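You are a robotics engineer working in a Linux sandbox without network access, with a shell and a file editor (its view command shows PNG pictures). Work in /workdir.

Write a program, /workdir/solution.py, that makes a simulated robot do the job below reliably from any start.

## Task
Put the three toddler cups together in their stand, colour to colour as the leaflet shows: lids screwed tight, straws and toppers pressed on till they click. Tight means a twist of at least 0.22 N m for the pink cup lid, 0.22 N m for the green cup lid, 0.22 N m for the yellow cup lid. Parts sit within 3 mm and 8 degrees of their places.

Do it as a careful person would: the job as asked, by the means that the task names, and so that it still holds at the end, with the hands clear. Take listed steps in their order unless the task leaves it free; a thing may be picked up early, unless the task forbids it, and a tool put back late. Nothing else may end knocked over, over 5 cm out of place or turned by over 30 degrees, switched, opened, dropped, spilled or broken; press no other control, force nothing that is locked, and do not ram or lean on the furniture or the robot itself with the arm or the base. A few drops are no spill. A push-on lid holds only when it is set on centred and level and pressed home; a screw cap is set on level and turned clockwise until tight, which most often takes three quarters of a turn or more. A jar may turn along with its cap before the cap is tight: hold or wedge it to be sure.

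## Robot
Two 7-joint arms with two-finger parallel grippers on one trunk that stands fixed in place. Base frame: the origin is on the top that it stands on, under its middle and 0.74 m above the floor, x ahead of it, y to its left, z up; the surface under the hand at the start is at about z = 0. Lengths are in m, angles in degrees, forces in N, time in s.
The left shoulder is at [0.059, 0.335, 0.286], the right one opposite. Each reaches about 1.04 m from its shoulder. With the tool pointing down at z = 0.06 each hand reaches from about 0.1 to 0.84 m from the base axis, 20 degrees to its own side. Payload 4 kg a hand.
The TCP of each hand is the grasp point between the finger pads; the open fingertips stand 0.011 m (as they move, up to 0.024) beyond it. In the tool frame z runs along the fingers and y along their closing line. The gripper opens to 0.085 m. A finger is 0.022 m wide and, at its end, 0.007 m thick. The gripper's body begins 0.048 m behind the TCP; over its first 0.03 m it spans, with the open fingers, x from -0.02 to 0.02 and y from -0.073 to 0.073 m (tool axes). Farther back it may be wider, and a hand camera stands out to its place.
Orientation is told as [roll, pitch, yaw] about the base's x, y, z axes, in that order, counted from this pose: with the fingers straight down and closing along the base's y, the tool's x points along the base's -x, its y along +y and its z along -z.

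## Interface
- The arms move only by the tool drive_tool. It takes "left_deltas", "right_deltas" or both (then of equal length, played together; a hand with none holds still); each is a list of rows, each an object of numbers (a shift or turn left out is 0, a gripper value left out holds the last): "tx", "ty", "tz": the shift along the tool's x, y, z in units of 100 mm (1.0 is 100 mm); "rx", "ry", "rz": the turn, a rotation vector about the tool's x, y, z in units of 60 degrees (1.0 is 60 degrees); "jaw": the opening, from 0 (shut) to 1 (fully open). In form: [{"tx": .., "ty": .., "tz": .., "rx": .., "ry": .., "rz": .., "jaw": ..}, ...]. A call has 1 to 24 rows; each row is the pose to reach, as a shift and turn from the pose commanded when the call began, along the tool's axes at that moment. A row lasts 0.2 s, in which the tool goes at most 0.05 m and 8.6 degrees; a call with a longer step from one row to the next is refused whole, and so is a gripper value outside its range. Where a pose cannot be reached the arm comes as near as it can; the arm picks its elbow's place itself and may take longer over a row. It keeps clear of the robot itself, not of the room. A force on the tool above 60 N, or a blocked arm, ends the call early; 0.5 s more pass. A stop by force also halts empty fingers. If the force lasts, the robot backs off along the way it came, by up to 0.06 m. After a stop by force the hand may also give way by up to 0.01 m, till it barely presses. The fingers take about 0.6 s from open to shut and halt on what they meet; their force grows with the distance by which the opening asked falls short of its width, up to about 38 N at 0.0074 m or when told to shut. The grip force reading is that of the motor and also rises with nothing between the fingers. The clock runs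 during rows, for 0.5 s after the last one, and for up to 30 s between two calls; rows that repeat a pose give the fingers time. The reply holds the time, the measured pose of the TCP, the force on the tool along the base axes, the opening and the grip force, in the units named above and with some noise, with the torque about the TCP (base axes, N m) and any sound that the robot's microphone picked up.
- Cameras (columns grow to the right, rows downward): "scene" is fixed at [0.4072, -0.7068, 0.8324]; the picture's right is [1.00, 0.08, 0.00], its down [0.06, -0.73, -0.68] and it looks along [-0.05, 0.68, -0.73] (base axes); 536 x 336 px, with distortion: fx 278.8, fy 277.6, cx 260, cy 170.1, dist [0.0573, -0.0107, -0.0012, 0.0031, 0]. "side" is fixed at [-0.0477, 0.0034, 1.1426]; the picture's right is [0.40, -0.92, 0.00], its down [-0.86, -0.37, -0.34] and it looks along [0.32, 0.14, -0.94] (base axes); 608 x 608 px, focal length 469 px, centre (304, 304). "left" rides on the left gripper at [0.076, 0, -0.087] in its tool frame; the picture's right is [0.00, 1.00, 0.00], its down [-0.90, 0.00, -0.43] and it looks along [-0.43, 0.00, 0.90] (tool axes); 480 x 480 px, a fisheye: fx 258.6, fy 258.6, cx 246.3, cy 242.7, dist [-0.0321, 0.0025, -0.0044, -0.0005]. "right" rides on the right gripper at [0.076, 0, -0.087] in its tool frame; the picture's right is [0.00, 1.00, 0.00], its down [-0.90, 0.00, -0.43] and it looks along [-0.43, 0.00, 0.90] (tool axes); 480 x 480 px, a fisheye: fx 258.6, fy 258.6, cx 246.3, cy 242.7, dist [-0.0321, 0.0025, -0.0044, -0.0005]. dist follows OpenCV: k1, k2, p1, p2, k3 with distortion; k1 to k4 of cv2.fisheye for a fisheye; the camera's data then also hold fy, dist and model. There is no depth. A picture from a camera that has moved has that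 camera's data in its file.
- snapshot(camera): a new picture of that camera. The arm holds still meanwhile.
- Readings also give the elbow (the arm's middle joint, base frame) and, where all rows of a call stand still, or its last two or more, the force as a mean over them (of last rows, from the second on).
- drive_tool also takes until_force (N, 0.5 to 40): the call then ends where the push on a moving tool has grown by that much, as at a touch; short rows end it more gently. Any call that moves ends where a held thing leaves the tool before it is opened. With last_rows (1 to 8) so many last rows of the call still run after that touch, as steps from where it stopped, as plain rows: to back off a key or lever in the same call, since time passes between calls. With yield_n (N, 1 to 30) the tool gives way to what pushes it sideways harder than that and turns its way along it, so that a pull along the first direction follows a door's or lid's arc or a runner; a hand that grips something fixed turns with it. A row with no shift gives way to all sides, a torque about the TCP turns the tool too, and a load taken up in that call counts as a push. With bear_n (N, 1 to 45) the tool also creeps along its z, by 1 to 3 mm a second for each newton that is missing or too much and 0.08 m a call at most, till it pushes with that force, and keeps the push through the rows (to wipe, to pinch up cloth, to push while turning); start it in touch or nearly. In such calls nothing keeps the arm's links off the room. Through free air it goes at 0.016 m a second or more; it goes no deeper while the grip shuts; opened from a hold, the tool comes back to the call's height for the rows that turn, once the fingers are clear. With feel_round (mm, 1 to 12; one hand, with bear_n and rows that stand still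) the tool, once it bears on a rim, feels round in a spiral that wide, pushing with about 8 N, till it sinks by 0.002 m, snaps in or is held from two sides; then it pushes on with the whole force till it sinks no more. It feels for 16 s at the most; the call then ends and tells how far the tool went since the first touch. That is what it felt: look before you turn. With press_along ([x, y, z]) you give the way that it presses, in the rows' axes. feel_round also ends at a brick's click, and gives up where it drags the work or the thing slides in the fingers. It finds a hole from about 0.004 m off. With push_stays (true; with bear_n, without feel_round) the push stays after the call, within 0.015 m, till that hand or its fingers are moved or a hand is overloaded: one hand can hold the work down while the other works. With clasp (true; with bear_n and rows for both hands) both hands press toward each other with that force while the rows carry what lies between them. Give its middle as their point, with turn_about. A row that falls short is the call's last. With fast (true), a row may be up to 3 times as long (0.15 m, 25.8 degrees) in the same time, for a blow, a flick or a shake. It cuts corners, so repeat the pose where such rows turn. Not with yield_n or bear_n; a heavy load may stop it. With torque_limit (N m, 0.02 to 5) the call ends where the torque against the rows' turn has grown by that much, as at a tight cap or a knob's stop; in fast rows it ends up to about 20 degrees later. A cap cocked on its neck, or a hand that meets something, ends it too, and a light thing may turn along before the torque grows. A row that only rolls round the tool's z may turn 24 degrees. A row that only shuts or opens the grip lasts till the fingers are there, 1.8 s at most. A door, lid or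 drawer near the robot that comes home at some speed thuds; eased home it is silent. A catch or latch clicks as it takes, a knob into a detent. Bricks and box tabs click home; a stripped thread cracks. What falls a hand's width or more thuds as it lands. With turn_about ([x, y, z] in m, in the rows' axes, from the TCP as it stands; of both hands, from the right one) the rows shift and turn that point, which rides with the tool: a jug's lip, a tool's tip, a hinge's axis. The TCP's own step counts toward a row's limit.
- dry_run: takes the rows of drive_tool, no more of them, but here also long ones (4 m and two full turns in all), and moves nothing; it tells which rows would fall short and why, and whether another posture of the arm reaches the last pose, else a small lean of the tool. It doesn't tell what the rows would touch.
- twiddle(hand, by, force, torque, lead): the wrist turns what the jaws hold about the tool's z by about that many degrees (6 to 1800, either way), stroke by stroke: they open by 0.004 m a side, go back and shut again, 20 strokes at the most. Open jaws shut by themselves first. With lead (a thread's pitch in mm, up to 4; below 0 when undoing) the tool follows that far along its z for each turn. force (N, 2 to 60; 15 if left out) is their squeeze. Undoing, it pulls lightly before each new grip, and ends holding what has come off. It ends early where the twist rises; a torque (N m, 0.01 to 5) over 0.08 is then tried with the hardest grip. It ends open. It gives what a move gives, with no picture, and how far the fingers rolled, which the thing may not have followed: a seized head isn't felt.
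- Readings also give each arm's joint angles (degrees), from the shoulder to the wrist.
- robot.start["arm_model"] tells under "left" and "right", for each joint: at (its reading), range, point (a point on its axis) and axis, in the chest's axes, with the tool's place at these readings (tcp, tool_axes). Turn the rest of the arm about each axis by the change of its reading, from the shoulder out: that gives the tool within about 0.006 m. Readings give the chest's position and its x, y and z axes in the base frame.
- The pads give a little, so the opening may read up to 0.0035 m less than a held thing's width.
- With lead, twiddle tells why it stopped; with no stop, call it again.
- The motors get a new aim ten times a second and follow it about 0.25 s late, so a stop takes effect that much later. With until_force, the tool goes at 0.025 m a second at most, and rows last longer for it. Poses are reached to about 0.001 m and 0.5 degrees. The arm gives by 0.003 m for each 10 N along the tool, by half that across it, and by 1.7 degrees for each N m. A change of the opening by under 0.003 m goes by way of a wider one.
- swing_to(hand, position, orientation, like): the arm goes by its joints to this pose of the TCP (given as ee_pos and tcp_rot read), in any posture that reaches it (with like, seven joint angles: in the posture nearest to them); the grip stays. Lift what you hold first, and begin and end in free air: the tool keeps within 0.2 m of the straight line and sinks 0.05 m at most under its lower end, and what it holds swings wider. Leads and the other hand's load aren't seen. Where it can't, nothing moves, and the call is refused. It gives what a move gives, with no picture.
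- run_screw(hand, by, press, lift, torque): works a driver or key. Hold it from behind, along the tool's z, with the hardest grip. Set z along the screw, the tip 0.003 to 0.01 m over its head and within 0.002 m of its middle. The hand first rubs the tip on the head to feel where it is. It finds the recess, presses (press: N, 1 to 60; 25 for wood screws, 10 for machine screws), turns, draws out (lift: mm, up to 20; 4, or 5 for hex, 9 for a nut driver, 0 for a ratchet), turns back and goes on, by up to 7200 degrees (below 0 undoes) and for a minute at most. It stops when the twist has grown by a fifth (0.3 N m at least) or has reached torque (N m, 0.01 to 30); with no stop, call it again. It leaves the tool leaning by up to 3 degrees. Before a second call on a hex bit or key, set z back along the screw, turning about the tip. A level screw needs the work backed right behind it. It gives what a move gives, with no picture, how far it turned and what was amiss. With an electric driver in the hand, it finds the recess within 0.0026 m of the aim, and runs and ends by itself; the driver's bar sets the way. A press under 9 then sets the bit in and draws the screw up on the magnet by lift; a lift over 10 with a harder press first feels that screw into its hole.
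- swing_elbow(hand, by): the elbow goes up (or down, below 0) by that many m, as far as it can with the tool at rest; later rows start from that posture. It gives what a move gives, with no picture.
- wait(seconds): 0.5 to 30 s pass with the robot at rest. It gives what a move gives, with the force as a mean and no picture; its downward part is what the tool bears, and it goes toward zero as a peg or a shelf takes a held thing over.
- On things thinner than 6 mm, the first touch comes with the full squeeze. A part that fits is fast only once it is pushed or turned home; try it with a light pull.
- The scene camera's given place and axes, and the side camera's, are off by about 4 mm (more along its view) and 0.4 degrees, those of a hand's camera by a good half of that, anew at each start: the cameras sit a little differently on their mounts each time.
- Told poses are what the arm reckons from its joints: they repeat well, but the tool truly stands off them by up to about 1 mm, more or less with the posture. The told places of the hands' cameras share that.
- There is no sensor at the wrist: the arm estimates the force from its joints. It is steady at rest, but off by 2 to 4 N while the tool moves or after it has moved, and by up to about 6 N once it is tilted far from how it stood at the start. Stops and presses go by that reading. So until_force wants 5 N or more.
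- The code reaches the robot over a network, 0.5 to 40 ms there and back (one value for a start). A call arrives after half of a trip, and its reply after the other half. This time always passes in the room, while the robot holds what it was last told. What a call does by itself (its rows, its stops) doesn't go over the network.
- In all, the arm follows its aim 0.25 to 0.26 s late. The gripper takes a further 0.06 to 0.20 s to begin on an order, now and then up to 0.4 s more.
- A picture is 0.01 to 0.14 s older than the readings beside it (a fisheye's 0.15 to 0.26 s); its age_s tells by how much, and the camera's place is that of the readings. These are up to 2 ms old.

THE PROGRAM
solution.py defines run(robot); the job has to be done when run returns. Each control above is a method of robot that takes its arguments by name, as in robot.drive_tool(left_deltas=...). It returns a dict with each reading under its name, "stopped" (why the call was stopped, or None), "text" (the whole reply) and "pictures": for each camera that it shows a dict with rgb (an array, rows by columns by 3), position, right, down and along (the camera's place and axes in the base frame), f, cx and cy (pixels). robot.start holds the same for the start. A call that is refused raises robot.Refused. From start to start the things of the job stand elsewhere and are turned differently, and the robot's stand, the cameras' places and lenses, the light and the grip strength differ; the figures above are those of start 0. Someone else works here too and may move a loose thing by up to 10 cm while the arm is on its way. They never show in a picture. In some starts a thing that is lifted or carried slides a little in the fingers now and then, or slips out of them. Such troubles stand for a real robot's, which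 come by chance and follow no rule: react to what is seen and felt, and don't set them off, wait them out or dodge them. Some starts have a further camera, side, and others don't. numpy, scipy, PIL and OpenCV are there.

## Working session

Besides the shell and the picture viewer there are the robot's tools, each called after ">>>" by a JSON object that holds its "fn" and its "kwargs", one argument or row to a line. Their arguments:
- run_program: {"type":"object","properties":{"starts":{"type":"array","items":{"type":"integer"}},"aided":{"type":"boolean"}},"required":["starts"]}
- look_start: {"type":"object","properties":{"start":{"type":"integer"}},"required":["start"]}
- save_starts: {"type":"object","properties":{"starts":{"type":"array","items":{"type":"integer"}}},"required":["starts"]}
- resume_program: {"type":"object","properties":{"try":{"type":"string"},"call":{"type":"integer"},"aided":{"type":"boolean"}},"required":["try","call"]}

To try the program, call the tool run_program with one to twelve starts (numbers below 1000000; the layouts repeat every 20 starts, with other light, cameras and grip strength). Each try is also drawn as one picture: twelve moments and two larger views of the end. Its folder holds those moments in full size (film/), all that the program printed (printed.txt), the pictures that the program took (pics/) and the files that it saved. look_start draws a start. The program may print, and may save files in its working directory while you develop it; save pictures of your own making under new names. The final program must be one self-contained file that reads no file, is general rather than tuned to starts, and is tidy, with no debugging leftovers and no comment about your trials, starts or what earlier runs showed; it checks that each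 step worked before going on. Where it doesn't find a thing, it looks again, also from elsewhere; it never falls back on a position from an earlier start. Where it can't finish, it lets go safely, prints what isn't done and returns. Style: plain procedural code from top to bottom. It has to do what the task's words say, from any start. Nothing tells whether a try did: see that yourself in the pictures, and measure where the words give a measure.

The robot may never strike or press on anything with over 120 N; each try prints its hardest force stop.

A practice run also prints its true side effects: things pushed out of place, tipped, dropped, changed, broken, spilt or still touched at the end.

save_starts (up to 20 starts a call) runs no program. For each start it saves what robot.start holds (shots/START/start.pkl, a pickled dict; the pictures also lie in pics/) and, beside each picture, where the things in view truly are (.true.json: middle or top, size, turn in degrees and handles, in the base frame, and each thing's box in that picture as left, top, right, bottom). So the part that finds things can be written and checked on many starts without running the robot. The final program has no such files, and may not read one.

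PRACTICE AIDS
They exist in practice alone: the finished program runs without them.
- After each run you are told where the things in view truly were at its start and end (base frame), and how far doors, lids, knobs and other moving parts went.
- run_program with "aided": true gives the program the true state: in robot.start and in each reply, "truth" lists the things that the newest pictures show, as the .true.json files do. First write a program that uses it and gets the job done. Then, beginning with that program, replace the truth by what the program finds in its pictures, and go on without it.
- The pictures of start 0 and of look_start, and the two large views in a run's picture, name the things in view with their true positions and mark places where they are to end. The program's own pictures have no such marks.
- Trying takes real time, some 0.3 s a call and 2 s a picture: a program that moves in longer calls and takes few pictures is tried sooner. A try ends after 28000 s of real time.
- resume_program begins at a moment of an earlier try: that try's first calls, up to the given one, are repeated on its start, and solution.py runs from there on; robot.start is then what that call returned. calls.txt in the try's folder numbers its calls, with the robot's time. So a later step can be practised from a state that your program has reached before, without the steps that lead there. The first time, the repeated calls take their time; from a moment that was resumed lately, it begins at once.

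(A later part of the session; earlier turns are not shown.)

```bash
cd /workdir && grep -v "plan \(left\|right\)\| roll " runs/016_start0/printed.txt | cut -c1-190 | head -150
```

```text
[50 81s] calibrate right True [ 1.7382 -1.5604  3.8521  0.103  -4.6137 -0.9288] [  0.3564   0.1452 282.676 ]
[62 116s] calibrate left True [ 2.1986  0.1585 -2.9605 -0.5108 -5.2753  1.1157] [  0.3572   0.1448 282.6242]
[62 116s] stand True [  0.3571   0.1449 282.6388]
[62 116s] stock cpu 20 [  0.3571   0.1449 282.6388] pboot:0.81t0 gboot:0.81t0 yboot:0.90t0 pcup:0.79t0 gcup:0.74t0 ycup:0.78t0 pseal:0.68t74 gseal:0.54t81 yseal:0.54t77 plid:0.85t0 glid:0.90
[62 116s] === FIT pink boot try 1 (array([0.2487, 0.3776, 0.021 ]), array([0., 0., 1.]))
[68 152s] measure 1 score 0.94 [0.2472 0.3773 0.021 ] err [-0.8  0.3 -0. ] tilt 0.0/0
[72 156s] measure 2 score 0.79 [0.2472 0.3774 0.021 ] err [-0.8  0.4 -0. ] tilt 0.0/0
[83 167s] gripped right 0.0584 37.7 F [-0.9, 2.2, 0.8]
[87 173s] in hand score 0.96 w 0.0584  [0. 0. 0.] 0.0 err [-0.4  0.7 -0.3] tilt 0.4/1
[87 173s] stand True [  0.3562   0.1449 282.644 ]
[90 175s] in hand score 0.96 w 0.0584  [0. 0. 0.] 0.0 err [-0.9  0.5  0.2] tilt 0.1/0
[90 175s] stand True [  0.3562   0.1449 282.6314]
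[96 183s]   cmd drive_tool right {'until_force': 7} stopped: stopped in row 16 (right hand): the force on the tool changed by as much as was asked; the commanded pose now lies on the row's l
[97 201s]   cmd drive_tool right {'bear_n': 8, 'feel_round': 3} stopped: None [] pos [0.3295, 0.2369, 0.0515] F [2.3, -4.6, 10.9] 14]
right_width: 0.0581
right_grip_force: 37.8
right_joint angles: [60.5, 49.4, -0.8, 82.5, -11.5, 34.9, 37.7]
right_elbow: [0.2221, -0.0541, 0.559]
right joints allow a turn about the tool's z of: [250.0, -190.0]
the right tool went since the first touch: [-0.005, -0.0011, -0.0004]
chest position: [-0.0001, 0.0, 0.2858]
chest axes: [[1.0, 0.0, 0.0001], [0.0, 1.0, 0.0001], [-0.0001, -0.0001, 1.0]]
[98 202s]   cmd drive_tool right {'until_force': 7} stopped: stopped in row 6 (right hand): the force on the tool changed by as much as was asked; the commanded pose now lies on the row's li
[98 202s] insert True foot [0.3293 0.2417 0.0143] F [0.2, 1.1, 3.4]
[102 206s] seated pink boot True score 0.73 [0.3292 0.2415 0.014 ] off ring [-5.1 -0.9] err [-0.8  0.5 -1. ] tilt 0.0/0
[102 206s] === FIT green boot try 1 (array([0.2508, 0.5459, 0.021 ]), array([0., 0., 1.]))
[108 218s] measure 1 score 0.90 [0.2508 0.5454 0.021 ] err [ 0.8  0.4 -0. ] tilt 0.0/0
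[111 220s] measure 2 score 0.88 [0.2506 0.5452 0.021 ] err [ 0.6  0.2 -0. ] tilt 0.0/0
[121 230s] gripped left 0.0578 37.5 F [-0.4, -0.7, -0.1]
[126 240s] in hand score 0.94 w 0.0578  [0. 0. 0.] 0.0 err [ 0.4 -0.1  0.1] tilt 0.4/0
[126 240s] stand True [  0.3539   0.1431 282.6704]
[130 244s] in hand score 0.95 w 0.0578  [0. 0. 0.] 0.0 err [ 0.1 -0.3 -0.2] tilt 0.2/0
[130 244s] stand True [  0.3538   0.1435 283.1663]
[138 252s]   cmd drive_tool left {'until_force': 7} stopped: stopped in row 11 (left hand): the force on the tool changed by as much as was asked; the commanded pose now lies on the row's li
[139 270s]   cmd drive_tool left {'bear_n': 8, 'feel_round': 3} stopped: None [] pos [0.353, 0.1457, 0.049] F [0.8, 1.6, 8.9] e: [-0.1, -0.19, 0.04]
right_width: 0.0772
right_grip_force: 0.1
right_joint angles: [-19.1, -8.5, 2.2, 108.1, 0.2, 80.5, 21.2]
right_elbow: [-0.0001, -0.315, 0.702]
left joints allow a turn about the tool's z of: [160.0, -330.0]
the left tool went since the first touch: [0.0, 0.0033, 0.0]
chest position: [-0.0001, 0.0, 0.2858]
chest axes: [[1.0, 0.0, 0.0001], [0.0, 1.0, 0.0], [-0.0001, 0.0, 1.0]]
[140 272s]   cmd drive_tool left {'until_force': 7} stopped: stopped in row 4 (left hand): the force on the tool changed by as much as was asked; the commanded pose now lies on the row's lin
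[140 272s] insert True foot [0.3528 0.1463 0.0146] F [1.2, 0.6, 1.5]
[144 275s] seated green boot True score 0.93 [0.3528 0.146  0.014 ] off ring [-1.   2.4] err [-0.2 -0.  -1. ] tilt 0.0/0
[144 275s] === FIT yellow boot try 1 (array([0.1473, 0.5053, 0.017 ]), array([0., 0., 1.]))
[148 283s] measure 1 score 0.94 [0.1474 0.5058 0.017 ] err [ 1.4  0.8 -0. ] tilt 0.0/0
[151 286s] measure 2 score 0.94 [0.1474 0.5058 0.017 ] err [ 1.4  0.8 -0. ] tilt 0.0/0
[161 298s] gripped left 0.0578 37.3 F [0.0, 0.6, 1.8]
[166 307s] in hand score 0.92 w 0.0578  [0. 0. 0.] 0.0 err [ 1.2 -0.1 -0.1] tilt 0.2/0
[166 307s] stand True [  0.3476   0.1481 282.7965]
[169 310s] in hand score 0.89 w 0.0578  [0. 0. 0.] 0.0 err [ 1.6 -0.3 -0.1] tilt 0.2/0
[169 310s] stand True [  0.3476   0.1481 282.7961]
[174 316s]   cmd drive_tool left {'until_force': 7} stopped: stopped in row 9 (left hand): the force on the tool changed by as much as was asked; the commanded pose now lies on the row's lin
[175 323s]   cmd drive_tool left {'bear_n': 8, 'feel_round': 3} stopped: stopped in row 1 (left hand): it sank and bears again, or is held from two sides; the commanded pose is now the measu
right_elbow: [-0.0001, -0.315, 0.702]
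left joints allow a turn about the tool's z of: [240.0, -220.0]
the left tool went since the first touch: [-0.0008, -0.0035, -0.0105]
chest position: [-0.0001, 0.0, 0.2858]
chest axes: [[1.0, 0.0, 0.0], [0.0, 1.0, 0.0], [0.0, 0.0, 1.0]]
stopped in row 1 (left hand): it sank and bears again, or is held from two sides; the commanded pose is now the measured one
[176 324s]   cmd drive_tool left {'until_force': 7} stopped: stopped in row 5 (left hand): the force on the tool changed by as much as was asked; the commanded pose now lies on the row's lin
[176 324s] insert True foot [0.3689 0.0465 0.0145] F [0.0, 0.4, 1.5]
[180 328s] seated yellow boot True score 0.77 [0.3675 0.0477 0.014 ] off ring [-2.2 -2.9] err [-0.5  0.7 -1. ] tilt 0.0/0
[180 328s] === FIT pink cup try 1 (array([0.1426, 0.2628, 0.0475]), array([0., 0., 1.]))
[186 342s] measure 1 score 0.77 [0.1423 0.2619 0.0475] err [ 2.3 -0.1 -0.5] tilt 0.0/0
[190 346s] measure 2 score 0.76 [0.1423 0.262  0.0475] err [ 2.3 -0.  -0.5] tilt 0.0/0
[201 357s] gripped right 0.0508 37.7 F [-0.7, 0.9, -0.7]
[205 362s] in hand score 0.65 w 0.0508  [0. 0. 0.] 0.0 err [ 1.9 -0.6 -0.6] tilt 0.3/0
[205 362s] seated pink boot True score 0.80 [0.3353 0.2455 0.014 ] off ring [ 9.8 -0. ] err [-0.7  1.5 -1. ] tilt 0.0/0
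[209 366s] in hand score 0.56 w 0.0508  [0. 0. 0.] 0.0 err [ 1.6 -0.5 -0.2] tilt 0.1/0
[209 366s] seated pink boot True score 0.74 [0.3353 0.2455 0.014 ] off ring [ 9.8 -0. ] err [-0.7  1.5 -1. ] tilt 0.0/0
[217 375s]   cmd drive_tool right {'until_force': 7} stopped: stopped in row 13 (right hand): the force on the tool changed by as much as was asked; the commanded pose now lies on the row's 
[218 395s]   cmd drive_tool right {'bear_n': 8, 'feel_round': 3} stopped: None [] pos [0.3343, 0.2452, 0.098] F [3.2, -0.7, 9.6] , 0.21]
right_width: 0.0508
right_grip_force: 37.3
right_joint angles: [57.4, 58.6, -0.3, 51.6, -14.6, 74.4, -68.8]
right_elbow: [0.2581, -0.031, 0.505]
right joints allow a turn about the tool's z of: [120.0, -270.0]
the right tool went since the first touch: [-0.0042, 0.0011, 0.0]
chest position: [-0.0001, 0.0, 0.2858]
chest axes: [[1.0, 0.0, 0.0001], [0.0, 1.0, 0.0001], [-0.0001, -0.0001, 1.0]]
[219 396s]   cmd drive_tool right {'until_force': 7} stopped: stopped in row 5 (right hand): the force on the tool changed by as much as was asked; the commanded pose now lies on the row's l
[219 396s] insert True foot [0.3304 0.2472 0.0183] F [-0.3, -0.2, 1.0]
[223 400s] seated pink cup True score 0.77 [0.33  0.247 0.018] off ring [4.6 1.5] err [ 1.   0.  -0.5] tilt 0.0/0
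[223 400s] === FIT green cup try 1 (array([0.3386, 0.5434, 0.0515]), array([0., 0., 1.]))
[229 411s] measure 1 score 0.90 [0.3388 0.544  0.0481] err [ 0.8 -0.  -3.9] tilt 1.0/0
[233 415s] measure 2 score 0.79 [0.3387 0.5426 0.048 ] err [ 0.7 -1.4 -4. ] tilt 2.6/0
[243 425s] gripped left 0.0525 37.1 F [-0.8, -0.1, 3.7]
[249 435s] in hand score 0.70 w 0.0521 CHANGED [ 1.4 -0.  -1.3] 2.3 err [ 0.2  0.3 -2.6] tilt 2.2/2
[249 435s] seated green boot True score 0.90 [0.3483 0.1493 0.014 ] off ring [0.8 1.2] err [ 0.3  0.3 -1. ] tilt 0.0/0
[252 438s] in hand score 0.56 w 0.0521  [0. 0. 0.] 0.0 err [ 0.3  0.4 -2.6] tilt 0.2/4
[252 438s] seated green boot True score 0.87 [0.3483 0.1492 0.014 ] off ring [0.7 1.1] err [ 0.3  0.2 -1. ] tilt 0.0/0
[260 446s]   cmd drive_tool left {'until_force': 7} stopped: stopped in row 11 (left hand): the force on the tool changed by as much as was asked; the commanded pose now lies on the row's li
[261 456s]   cmd drive_tool left {'bear_n': 8, 'feel_round': 3} stopped: stopped in row 1 (left hand): it sank and bears again, or is held from two sides; the commanded pose is now the measu
right_elbow: [-0.0008, -0.314, 0.702]
left joints allow a turn about the tool's z of: [190.0, -300.0]
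the left tool went since the first touch: [-0.0011, -0.0017, -0.0269]
chest position: [-0.0001, 0.0, 0.2858]
chest axes: [[1.0, 0.0, 0.0], [0.0, 1.0, 0.0], [0.0, 0.0, 1.0]]
stopped in row 1 (left hand): it sank and bears again, or is held from two sides; the commanded pose is now the measured one
[262 458s]   cmd drive_tool left {'until_force': 7} stopped: stopped in row 5 (left hand): the force on the tool changed by as much as was asked; the commanded pose now lies on the row's lin
[262 458s] insert True foot [0.347  0.1459 0.017 ] F [0.8, -0.5, 1.2]
[266 461s] seated green cup True score 0.69 [0.3476 0.1467 0.018 ] off ring [ 0.  -1.4] err [ 0.6 -2.3 -0.5] tilt 0.0/0
[266 461s] === FIT yellow cup try 1 (array([0.4581, 0.4539, 0.0515]), array([0., 0., 1.]))
[270 467s] measure 1 score 0.87 [0.458  0.4537 0.0483] err [-0.   0.7 -3.7] tilt 0.6/0
[274 470s] measure 2 score 0.82 [0.4591 0.4521 0.0477] err [ 1.1 -0.9 -4.3] tilt 2.1/0
[284 481s] gripped left 0.0521 37.5 F [0.1, -0.5, 0.1]
[289 490s] in hand score 0.73 w 0.0521  [0. 0. 0.] 0.0 err [ 0.  -1.4 -4.1] tilt 0.2/2
[289 490s] seated yellow boot True score 0.72 [0.3656 0.0509 0.014 ] off ring [-4.2  0.3] err [ 0.6 -0.1 -1. ] tilt 0.0/0
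[292 492s] in hand score 0.53 w 0.0521 CHANGED [-3.1 -0.1 -1.8] 1.7 err [ 0.5  0.4 -1.9] tilt 1.8/2
[292 492s] seated yellow boot True score 0.67 [0.3655 0.0507 0.014 ] off ring [-4.2  0.2] err [ 0.5 -0.3 -1. ] tilt 0.0/0
[301 508s]   cmd drive_tool left {'until_force': 7} stopped: stopped in row 16 (left hand): the force on the tool changed by as much as was asked; the commanded pose now lies on the row's li
[301 508s] insert True foot [0.3659 0.051  0.0167] F [-0.5, 0.1, 1.2]
[305 511s] seated yellow cup True score 0.65 [0.3653 0.0487 0.018 ] off ring [-4.4 -1.8] err [-0.7 -2.3 -0.5] tilt 0.0/0
[305 511s] === FIT pink seal try 1 (array([ 0.5774, -0.3275,  0.015 ]), array([-0.0265,  0.9599,  0.2791]))
[310 519s] measure 1 score 0.77 [ 0.5775 -0.3285  0.0145] err [ 0.5 -0.5 -0.5] tilt 74.9/76
[313 521s] measure 2 score 0.77 [ 0.5778 -0.3284  0.0137] err [ 0.8 -0.4 -1.3] tilt 75.4/76
[324 532s] gripped left 0.0135 37.8 F [-0.6, 1.0, 0.3]
[330 542s] in hand score 0.68 w 0.0135  [0. 0. 0.] 0.0 err [ 0.8  2.3 -0.7] tilt 0.1/1
[330 542s] seated pink cup True score 0.86 [0.3299 0.2466 0.018 ] off ring [4.5 1.1] err [ 0.9 -0.4 -0.5] tilt 0.0/0
[333 545s] in hand score 0.68 w 0.0135  [0. 0. 0.] 0.0 err [ 0.8  2.  -0.7] tilt 0.1/1
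[333 545s] seated pink cup True score 0.82 [0.3299 0.2463 0.018 ] off ring [4.5 0.7] err [ 0.9 -0.7 -0.5] tilt 0.0/0
[341 557s]   cmd drive_tool left {'until_force': 7} stopped: stopped in row 12 (left hand): the force on the tool changed by as much as was asked; the commanded pose now lies on the row's li
[341 557s] insert True foot [0.3301 0.2473 0.0292] F [0.9, -3.1, 2.7]
[346 561s] seated pink seal True score 0.66 [0.3296 0.2458 0.029 ] off ring [4.2 0.2] err [ 0.6 -0.2 -0.8] tilt 0.0/0
[346 561s] === FIT green seal try 1 (array([ 0.184 , -0.3114,  0.0188]), array([-0.4993, -0.851 ,  0.1629]))
[351 574s] measure 1 score 0.61 [ 0.1851 -0.3108  0.0189] err [0.1 0.2 0.9] tilt 81.2/82
[355 580s] measure 2 score 0.64 [ 0.1851 -0.3102  0.0183] err [0.1 0.8 0.3] tilt 81.4/82
[367 593s] gripped right 0.0135 37.9 F [0.4, 2.4, 2.4]
[373 608s] in hand score 0.64 w 0.0135  [0. 0. 0.] 0.0 err [0.2 1.  1.3] tilt 0.2/0
[373 608s] seated green cup True score 0.70 [0.3461 0.1479 0.018 ] off ring [-1.5 -0.1] err [-0.9 -1.1 -0.5] tilt 0.0/0
[377 614s] in hand score 0.69 w 0.0135  [0. 0. 0.] 0.0 err [0.1 1.1 0.3] tilt 0.3/0
[377 614s] seated green cup True score 0.70 [0.3461 0.1479 0.018 ] off ring [-1.5 -0.1] err [-0.9 -1.1 -0.5] tilt 0.0/0
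[385 627s]   cmd drive_tool right {'until_force': 7} stopped: stopped in row 12 (right hand): the force on the tool changed by as much as was asked; the commanded pose now lies on the row's 
[385 627s] insert True foot [0.3468 0.1488 0.0301] F [0.2, 2.2, 2.0]
[390 631s] seated green seal True score 0.92 [0.3464 0.1486 0.029 ] off ring [-1.2  0.5] err [-0.6  0.6 -0.8] tilt 0.0/0
[390 631s] === FIT yellow seal try 1 (array([ 0.3577, -0.3922,  0.0173]), array([0.3672, 0.9007, 0.2322]))
[395 644s] measure 1 score 0.70 [ 0.358  -0.3938  0.0157] err [ 0.   0.2 -1.3] tilt 73.1/74
[398 647s] measure 2 score 0.70 [ 0.3586 -0.3943  0.0141] err [ 0.6 -0.3 -2.9] tilt 73.5/74
[407 656s] gripped left 0.0139 38.2 F [-0.9, 0.3, 0.8]
[412 664s] in hand score 0.68 w 0.0139  [0. 0. 0.] 0.0 err [ 2.4  3.  -0.7] tilt 0.1/1
[412 664s] seated yellow cup True score 0.77 [0.3661 0.0499 0.018 ] off ring [-3.6 -0.6] err [ 0.1 -1.1 -0.5] tilt 0.0/0
[415 667s] in hand score 0.63 w 0.0139  [0. 0. 0.] 0.0 err [ 2.2  2.7 -0.7] tilt 0.1/1
[415 667s] seated yellow cup True score 0.77 [0.3661 0.0498 0.018 ] off ring [-3.7 -0.7] err [ 0.1 -1.2 -0.5] tilt 0.0/0
[423 678s]   cmd drive_tool left {'until_force': 7} stopped: stopped in row 12 (left hand): the force on the tool changed by as much as was asked; the commanded pose now lies on the row's li
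[423 678s] insert True foot [0.3671 0.0505 0.0304] F [1.8, -2.3, 3.1]
[428 683s] seated yellow seal True score 0.64 [0.3669 0.0516 0.029 ] off ring [-2.8  1. ] err [ 0.9  1.6 -0.8] tilt 0.0/0
[428 683s] === FIT pink lid try 1 (array([ 0.3293, -0.2565,  0.0225]), array([0., 0., 1.]))
```

View /workdir/runs/016_start0/film.png

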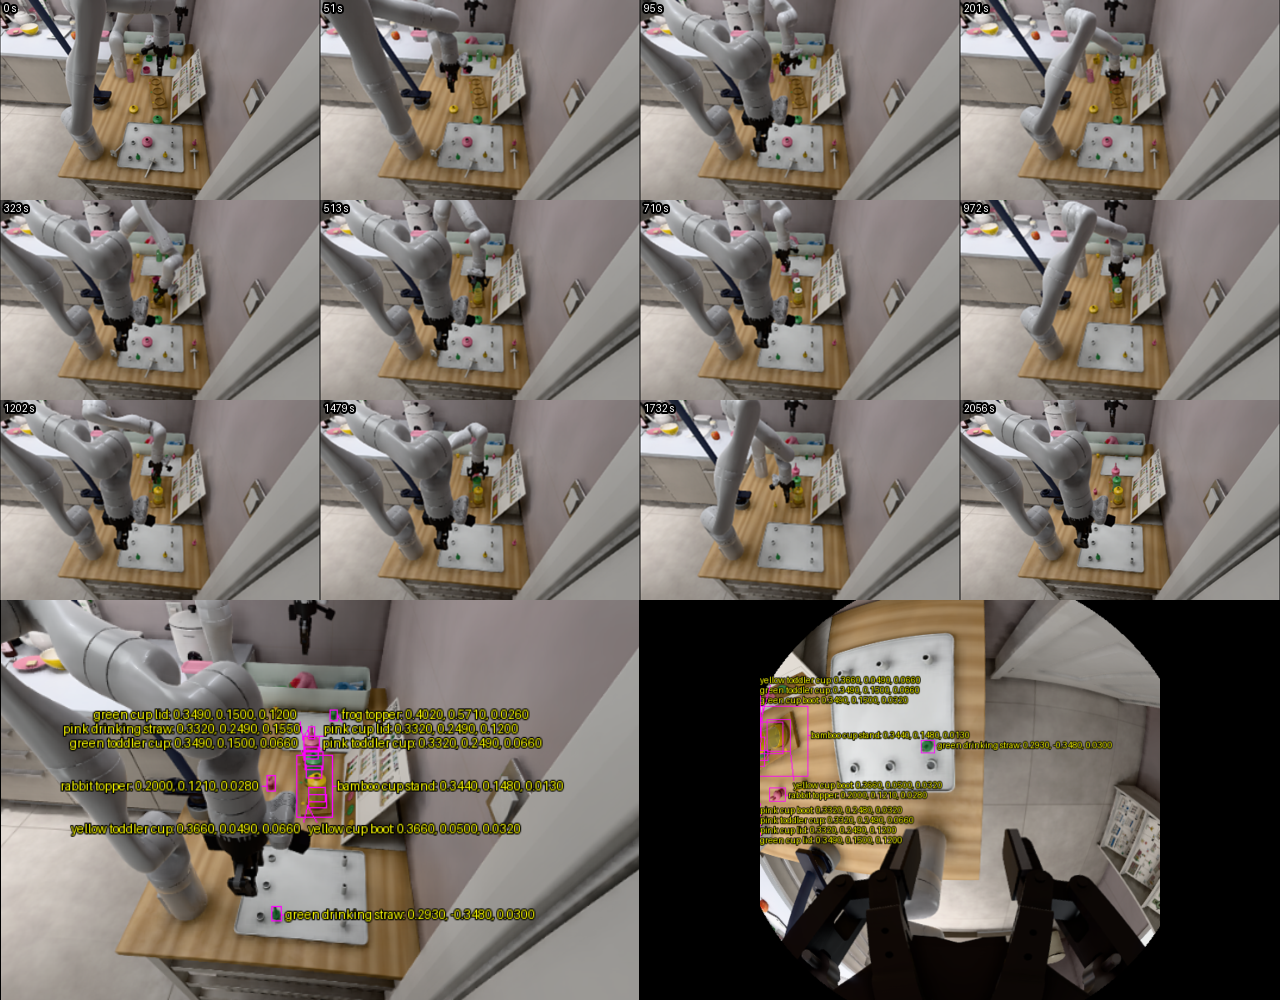

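```bash
cd /workdir && flt(){ grep "^\[\|^The\|^Not\|^All\|^Stop\|^A view\|Trace\|Error" $1 | grep -v "plan \(left\|right\)" | sed 's/stopped: stopped in row \([0-9]*\) ([a-z]* hand): /r\1 /; s/the force on the tool changed by as much as was asked; the commanded pose now lies on the row.s line[^\[]*/TOUCH /; s/the commanded pose is now the measured one//; s/cmd drive_tool//' | cut -c1-175; }; flt runs/016_start0/printed.txt | awk '/FIT pink lid try 1/{p=1} p' | head -130
```

```text
[428 683s] === FIT pink lid try 1 (array([ 0.3293, -0.2565,  0.0225]), array([0., 0., 1.]))
[432 688s] measure 1 score 0.95 [ 0.3291 -0.2566  0.0225] err [ 0.1  0.4 -0.5] tilt 0.0/0
[435 692s] measure 2 score 0.86 [ 0.3292 -0.2567  0.0225] err [ 0.2  0.3 -0.5] tilt 0.0/0
[445 702s] gripped left 0.0571 38.2 F [0.4, 0.2, 1.1]
[450 711s] in hand score 0.87 w 0.0571  [0. 0. 0.] 0.0 err [-0.2 -0.1  0.2] tilt 0.1/1
[450 711s] seated pink seal True score 0.94 [0.3292 0.2462 0.029 ] off ring [3.8 0.6] err [ 0.2  0.2 -0.8] tilt 0.0/0
[454 715s] in hand score 0.76 w 0.0571  [0. 0. 0.] 0.0 err [ 0.2 -0.2 -0.5] tilt 0.1/1
[454 715s] seated pink seal True score 0.93 [0.3292 0.2462 0.029 ] off ring [3.8 0.6] err [ 0.2  0.2 -0.8] tilt 0.0/0
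[462 726s]    left {'until_force': 7} r19 TOUCH [] pos [0.3294, 0.2462, 0.1311] F [-0.7, 0.7, 2.2] 
[462 726s] insert True foot [0.3292 0.2462 0.1073] F [-0.7, 0.7, 2.2]
[463 729s] roll left 100.0 {'bear_n': 7} z 0.1298 T -0.07 -0.02 F [0.4, 0.4, 6.7] j [ -1  15 -22 130  10  36  42]
[467 733s] seated pink lid True score 0.90 [0.33   0.2458 0.105 ] off ring [4.5 0.2] err [-0.  -0.2 -1.5] tilt 0.0/0
[467 733s] --- SCREW pink lid
[473 749s] seated pink lid True score 0.94 [0.3287 0.246  0.105 ] off ring [3.3 0.4] err [-1.3  0.  -1.5] tilt 0.0/0
[480 761s] roll right 120.0 {'bear_n': 7} z 0.1272 T 0.03 -0.11 F [1.9, 0.1, 4.9] j [ 49  60 -43  54  37  77 -78]
[487 773s] roll right 120.0 {'bear_n': 7} z 0.1272 T 0.02 -0.07 F [1.6, -0.2, 6.2] j [ 51  59 -39  54  34  76 -77]
[494 784s] roll right 120.0 {'bear_n': 7} z 0.1275 T 0.09 -0.11 F [-0.2, -1.0, 7.1] j [ 49  60 -43  54  37  77 -78]
[501 795s] roll right 120.0 {'bear_n': 7} z 0.1267 T 0.1 -0.08 F [-2.4, -0.2, 5.2] j [ 51  59 -39  54  34  76 -76]
[508 806s] roll right 120.0 {'bear_n': 7} z 0.1291 T -0.04 -0.15 F [-0.9, 0.7, 7.4] j [ 50  59 -40  55  35  76 -77]
[523 827s] gripped left 0.0515 37.7 F [-2.1, 0.3, 1.0]
[525 830s] roll right 3 {} z 0.1292 T 0.56 -0.58 F [-1.9, 1.9, 0.3] j [ 66  53   2  55  -2  72 -36]
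[526 831s] roll right 3 {} z 0.1295 T 0.73 -0.81 F [-1.4, 2.1, -0.4] j [ 66  53   2  55  -2  72 -38]
[536 842s] === FIT green lid try 1 (array([ 0.3733, -0.1009,  0.0185]), array([0., 0., 1.]))
[541 851s] measure 1 score 0.96 [ 0.3732 -0.1011  0.0185] err [ 0.2 -0.1 -0.5] tilt 0.0/0
[544 854s] measure 2 score 0.87 [ 0.3733 -0.1009  0.0185] err [ 0.3  0.1 -0.5] tilt 0.0/0
[554 864s] gripped right 0.0581 38.0 F [-0.5, 1.0, -0.5]
[559 871s] in hand score 0.82 w 0.0581  [0. 0. 0.] 0.0 err [-0.6  0.3 -0.4] tilt 0.2/0
[559 871s] seated green seal True score 0.89 [0.346  0.1478 0.029 ] off ring [-1.6 -0.2] err [-1.  -0.2 -0.8] tilt 0.0/0
[563 875s] in hand score 0.76 w 0.0581  [0. 0. 0.] 0.0 err [-0.8  0.9 -0.3] tilt 0.1/0
[563 875s] seated green seal True score 0.85 [0.346  0.1478 0.029 ] off ring [-1.6 -0.2] err [-1.  -0.2 -0.8] tilt 0.0/0
[571 886s]    right {'until_force': 7} r19 TOUCH [] pos [0.3466, 0.1486, 0.1306] F [-1.4, -0.9, 0.5] 
[571 886s] insert True foot [0.3466 0.1484 0.1075] F [-1.4, -0.9, 0.5]
[572 889s] roll right 100.0 {'bear_n': 7} z 0.1295 T 0.01 -0.11 F [0.5, -0.8, 6.2] j [ 72  43  23  78 -18  61 -41]
[576 893s] seated green lid True score 0.96 [0.3464 0.1496 0.105 ] off ring [-1.2  1.5] err [-0.6  0.6 -1.5] tilt 0.0/0
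[576 893s] --- SCREW green lid
[581 911s] seated green lid True score 0.95 [0.3462 0.1492 0.105 ] off ring [-1.3  1.1] err [-0.8  0.2 -1.5] tilt 0.0/0
[586 922s] roll right 120.0 {'bear_n': 7} z 0.1277 T 0.02 -0.09 F [0.8, -0.3, 8.1] j [ 40  48 -37  77  30  64 -60]
[593 933s] roll right 120.0 {'bear_n': 7} z 0.1269 T 0.16 -0.06 F [-0.6, -1.2, 7.2] j [ 34  54 -53  76  44  71 -68]
[600 944s] roll right 120.0 {'bear_n': 7} z 0.1282 T 0.1 -0.02 F [0.1, -1.5, 6.7] j [ 35  52 -49  76  40  69 -66]
[607 955s] roll right 120.0 {'bear_n': 7} z 0.1275 T 0.12 -0.06 F [-0.1, -1.4, 7.1] j [ 34  54 -52  76  43  70 -68]
[614 966s] roll right 120.0 {'bear_n': 7} z 0.129 T 0.25 -0.09 F [-0.6, -0.3, 8.2] j [ 36  52 -48  76  40  69 -65]
The green cup's lid: there is no clear way for the arm
[623 979s] === FIT yellow lid try 1 (array([ 0.2146, -0.0312,  0.0185]), array([0., 0., 1.]))
[629 992s] measure 1 score 0.98 [ 0.2148 -0.0322  0.0185] no truth
[632 994s] measure 2 score 0.95 [ 0.2149 -0.0322  0.0185] no truth
[642 1005s] gripped left 0.0578 37.3 F [-0.9, 0.3, 1.5]
[646 1010s] in hand score 0.84 w 0.0578  [0. 0. 0.] 0.0 no truth
[646 1010s] seated yellow seal True score 0.94 [0.3657 0.0506 0.029 ] off ring [-4.1  0. ] err [-0.3  0.6 -0.8] tilt 0.0/0
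[650 1014s] in hand score 0.85 w 0.0578  [0. 0. 0.] 0.0 no truth
[650 1014s] seated yellow seal True score 0.92 [0.3656 0.0506 0.029 ] off ring [-4.1  0. ] err [-0.4  0.6 -0.8] tilt 0.0/0
[658 1024s]    left {'until_force': 7} r18 TOUCH [] pos [0.3653, 0.0508, 0.131] F [-0.1, 0.6, 1.7] 
[658 1024s] insert True foot [0.365  0.0507 0.1075] F [-0.1, 0.6, 1.7]
[659 1027s] roll left 100.0 {'bear_n': 7} z 0.13 T -0.15 -0.14 F [-0.8, -0.1, 4.0] j [ 24  30 -25 107  17  47  26]
[663 1031s] seated yellow lid True score 0.85 [0.3656 0.0504 0.105 ] off ring [-4.1 -0.2] no truth
[663 1031s] --- SCREW yellow lid
[667 1038s] seated yellow lid True score 0.86 [0.3657 0.0504 0.105 ] off ring [-4.1 -0.1] no truth
[674 1050s] roll left 120.0 {'bear_n': 7} z 0.1279 T -0.04 -0.06 F [-0.1, 0.1, 6.0] j [ 66  30  33 109 -21  48  78]
[681 1060s] roll left 120.0 {'bear_n': 7} z 0.1273 T -0.08 -0.07 F [-0.6, 1.5, 7.0] j [ 75  34  48 109 -32  52  88]
[688 1071s] roll left 120.0 {'bear_n': 7} z 0.1281 T -0.07 0.07 F [0.1, -0.6, 7.7] j [ 80  37  56 109 -37  55  93]
[695 1082s] roll left 120.0 {'bear_n': 7} z 0.1265 T -0.02 0.08 F [-0.5, 0.3, 7.1] j [ 82  38  60 110 -40  56  96]
[702 1093s] roll left 120.0 {'bear_n': 7} z 0.1285 T 0.1 0.08 F [-0.3, -0.8, 5.5] j [ 83  40  64 110 -43  58  98]
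[721 1117s] gripped right 0.0521 37.5 F [-0.2, 2.6, -1.3]
[723 1120s] roll left 3 {} z 0.1292 T 0.38 -0.41 F [0.5, -2.4, 1.4] j [ 61  28  26 109 -17  47  52]
[734 1133s] === FIT green lid try 2 (array([0.3462, 0.1492, 0.1235]), array([0., 0., 1.]))
[734 1133s] --- SCREW green lid
[738 1146s] seated green lid True score 0.65 [0.3502 0.1488 0.105 ] off ring [2.6 0.8] err [ 3.2 -0.2  3.5] tilt 0.0/0
[745 1158s] roll left 120.0 {'bear_n': 7} z 0.1287 T 0.04 0.05 F [-1.8, -2.9, 6.2] j [ 58  21  33 122 -18  41   4]
[752 1169s] roll left 120.0 {'bear_n': 7} z 0.1296 T 0.1 0.14 F [-3.0, -0.2, 5.9] j [ 75  28  59 122 -34  48  22]
[759 1180s] roll left 120.0 {'bear_n': 7} z 0.1293 T -0.15 0.22 F [-2.0, 1.4, 6.8] j [ 83  38  77 122 -46  58  36]
[766 1191s] roll left 120.0 {'bear_n': 7} z 0.1285 T -0.04 0.08 F [-2.8, -0.3, 7.3] j [ 85  44  84 122 -51  63  42]
[773 1202s] roll left 120.0 {'bear_n': 7} z 0.1286 T 0.06 0.13 F [-1.1, -0.5, 7.0] j [ 85  45  85 123 -52  64  43]
The green cup's lid: there is no clear way for the arm
[782 1214s] === FIT green lid try 3 (array([0.3502, 0.1488, 0.1235]), array([0., 0., 1.]))
[782 1214s] --- SCREW green lid
[786 1220s] seated green lid True score 0.67 [0.3512 0.1504 0.105 ] off ring [3.6 2.4] err [2.2 0.4 3.5] tilt 0.0/0
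[793 1232s] roll left 120.0 {'bear_n': 7} z 0.1285 T -0.01 0.12 F [-3.0, -4.0, 9.3] j [ 56  22  33 122 -19  41   6]
[800 1243s] roll left 120.0 {'bear_n': 7} z 0.1284 T 0.06 0.04 F [-1.1, -0.5, 6.8] j [ 74  28  58 122 -34  48  23]
[807 1254s] roll left 120.0 {'bear_n': 7} z 0.1293 T 0.0 0.02 F [-2.4, -3.8, 4.0] j [ 82  38  76 122 -46  57  36]
[814 1265s] roll left 120.0 {'bear_n': 7} z 0.1292 T 0.04 0.08 F [-1.6, -4.0, 5.0] j [ 84  42  82 123 -50  61  41]
[821 1276s] roll left 120.0 {'bear_n': 7} z 0.1283 T 0.01 0.05 F [-2.4, -1.8, 6.3] j [ 84  42  82 123 -50  62  41]
The green cup's lid: there is no clear way for the arm
[830 1287s] === FIT green lid try 4 (array([0.3512, 0.1504, 0.1235]), array([0., 0., 1.]))
[830 1287s] --- SCREW green lid
[835 1294s] seated green lid True score 0.64 [0.3524 0.1513 0.105 ] off ring [4.8 3.3] err [3.4 1.3 3.5] tilt 0.0/0
[842 1306s] roll left 120.0 {'bear_n': 7} z 0.1286 T 0.03 0.13 F [-3.8, -3.9, 5.7] j [ 56  22  33 122 -19  42   6]
[849 1316s] roll left 120.0 {'bear_n': 7} z 0.1274 T -0.01 0.08 F [-0.9, -5.0, 5.2] j [ 74  28  59 123 -35  47  23]
[856 1328s] roll left 120.0 {'bear_n': 7} z 0.1292 T 0.13 0.08 F [-2.9, -2.8, 5.3] j [ 84  42  81 122 -49  62  41]
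[863 1339s] roll left 120.0 {'bear_n': 7} z 0.1287 T 0.11 -0.05 F [-3.4, -5.6, 2.3] j [ 84  42  82 123 -51  62  42]
[870 1350s] roll left 120.0 {'bear_n': 7} z 0.128 T 0.15 0.02 F [-3.6, -4.8, 7.6] j [ 84  43  83 123 -51  63  43]
The green cup's lid: there is no clear way for the arm
[879 1361s] === FIT green lid try 5 (array([0.3524, 0.1513, 0.1235]), array([0., 0., 1.]))
[879 1361s] --- SCREW green lid
[884 1368s] seated green lid True score 0.68 [0.3522 0.1499 0.105 ] off ring [4.6 1.9] err [ 3.2 -0.1  3.5] tilt 0.0/0
[891 1379s] roll left 120.0 {'bear_n': 7} z 0.1282 T 0.07 0.05 F [-1.7, -2.2, 6.7] j [ 57  21  33 122 -18  40   5]
[898 1390s] roll left 120.0 {'bear_n': 7} z 0.1286 T 0.08 0.13 F [-3.9, -3.6, 4.8] j [ 74  28  59 123 -34  47  23]
[905 1401s] roll left 120.0 {'bear_n': 7} z 0.1289 T 0.15 0.12 F [-2.4, -2.9, 6.2] j [ 84  40  80 123 -49  60  40]
[912 1412s] roll left 120.0 {'bear_n': 7} z 0.1298 T 0.0 0.22 F [-3.2, -3.5, 6.2] j [ 84  44  84 122 -52  64  43]
[919 1423s] roll left 120.0 {'bear_n': 7} z 0.1288 T 0.16 0.1 F [-3.4, -2.7, 7.7] j [ 84  42  81 122 -50  62  41]
The green cup's lid: there is no clear way for the arm
[928 1435s] === FIT green lid try 6 (array([0.3522, 0.1499, 0.1235]), array([0., 0., 1.]))
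[928 1435s] --- SCREW green lid
[932 1440s] seated green lid True score 0.66 [0.3523 0.1517 0.105 ] off ring [4.8 3.6] err [4.3 1.7 3.5] tilt 0.0/0
[939 1452s] roll left 120.0 {'bear_n': 7} z 0.1281 T 0.1 0.06 F [-3.5, -3.7, 5.8] j [ 56  22  32 122 -18  41   6]
[946 1463s] roll left 120.0 {'bear_n': 7} z 0.1285 T 0.12 0.01 F [-2.2, -4.0, 3.9] j [ 73  28  58 122 -34  48  23]
[953 1473s] roll left 120.0 {'bear_n': 7} z 0.1274 T 0.14 0.0 F [-1.3, -3.5, 4.7] j [ 82  38  76 123 -46  57  37]
[960 1484s] roll left 120.0 {'bear_n': 7} z 0.1282 T 0.22 -0.05 F [-2.0, -3.5, 6.7] j [ 84  44  84 123 -52  64  44]
[967 1496s] roll left 120.0 {'bear_n': 7} z 0.129 T 0.09 0.04 F [-1.8, -6.1, 5.1] j [ 84  42  81 123 -50  61  41]
The green cup's lid: there is no clear way for the arm
[976 1507s] === FIT pink straw try 1 (array([ 0.5826, -0.2399,  0.026 ]), array([0., 0., 1.]))
[982 1522s] measure 1 score 0.88 [ 0.5825 -0.2408  0.026 ] err [-0.5  0.2 -0. ] tilt 0.0/0
[985 1525s] measure 2 score 0.86 [ 0.5824 -0.2408  0.026 ] err [-0.6  0.2 -0. ] tilt 0.0/0
[996 1536s] gripped right 0.0079 38.0 F [-1.0, -1.3, -1.4]
[1002 1547s] in hand score 0.48 w 0.0079  [0. 0. 0.] 0.0 err [-0.9  0.1  0.3] tilt 0.2/0
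[1002 1547s] seated pink lid True score 0.92 [0.3319 0.2491 0.101 ] off ring [6.5 3.5] err [-0.1  1.1 -0.5] tilt 0.0/0
[1005 1550s] in hand score 0.28 w 0.0079  [0. 0. 0.] 0.0 err [-0.5  0.5  0. ] tilt 0.2/0
[1005 1550s] seated pink lid True score 0.91 [0.3318 0.249  0.101 ] off ring [6.4 3.5] err [-0.2  1.  -0.5] tilt 0.0/0
[1013 1561s]    right {'until_force': 7} r19 TOUCH ['heard: snap'] pos [0.3264, 0.2473, 0.1757] F [0.4, 1.2, 0.0] 
[1013 1561s] insert True foot [0.3316 0.2489 0.129 ] F [0.4, 1.2, 0.0]
[1018 1565s] seated pink straw True score 0.53 [0.3309 0.2489 0.129 ] off ring [5.5 3.3] err [-1.1 -0.1 -0. ] tilt 0.0/0
[1018 1565s] === FIT yellow straw try 1 (array([ 0.4295, -0.3252,  0.03  ]), array([0., 0., 1.]))
[1022 1572s] measure 1 score 0.94 [ 0.4293 -0.3261  0.03  ] no truth
[1025 1574s] measure 2 score 0.88 [ 0.4292 -0.3261  0.03  ] no truth
[1036 1584s] gripped right 0.0079 37.4 F [-1.4, 0.2, -0.9]
[1041 1592s] in hand score 0.35 w 0.0079  [0. 0. 0.] 0.0 no truth
[1041 1592s] seated yellow lid True score 0.91 [0.3662 0.0499 0.101 ] off ring [-3.6 -0.6] no truth
The yellow cup's straw: the part can't be seen in the fingers
[1050 1601s] in hand score 0.43 w 0.0079  [0. 0. 0.] 0.0 no truth
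[1055 1609s] === FIT yellow straw try 2 (array([ 0.2199, -0.0001,  0.0258]), array([0., 0., 1.]))
[1058 1611s] measure 1 score 0.91 [ 0.2198 -0.0002  0.026 ] no truth
[1061 1614s] measure 2 score 0.78 [ 0.2197 -0.0001  0.026 ] no truth
```

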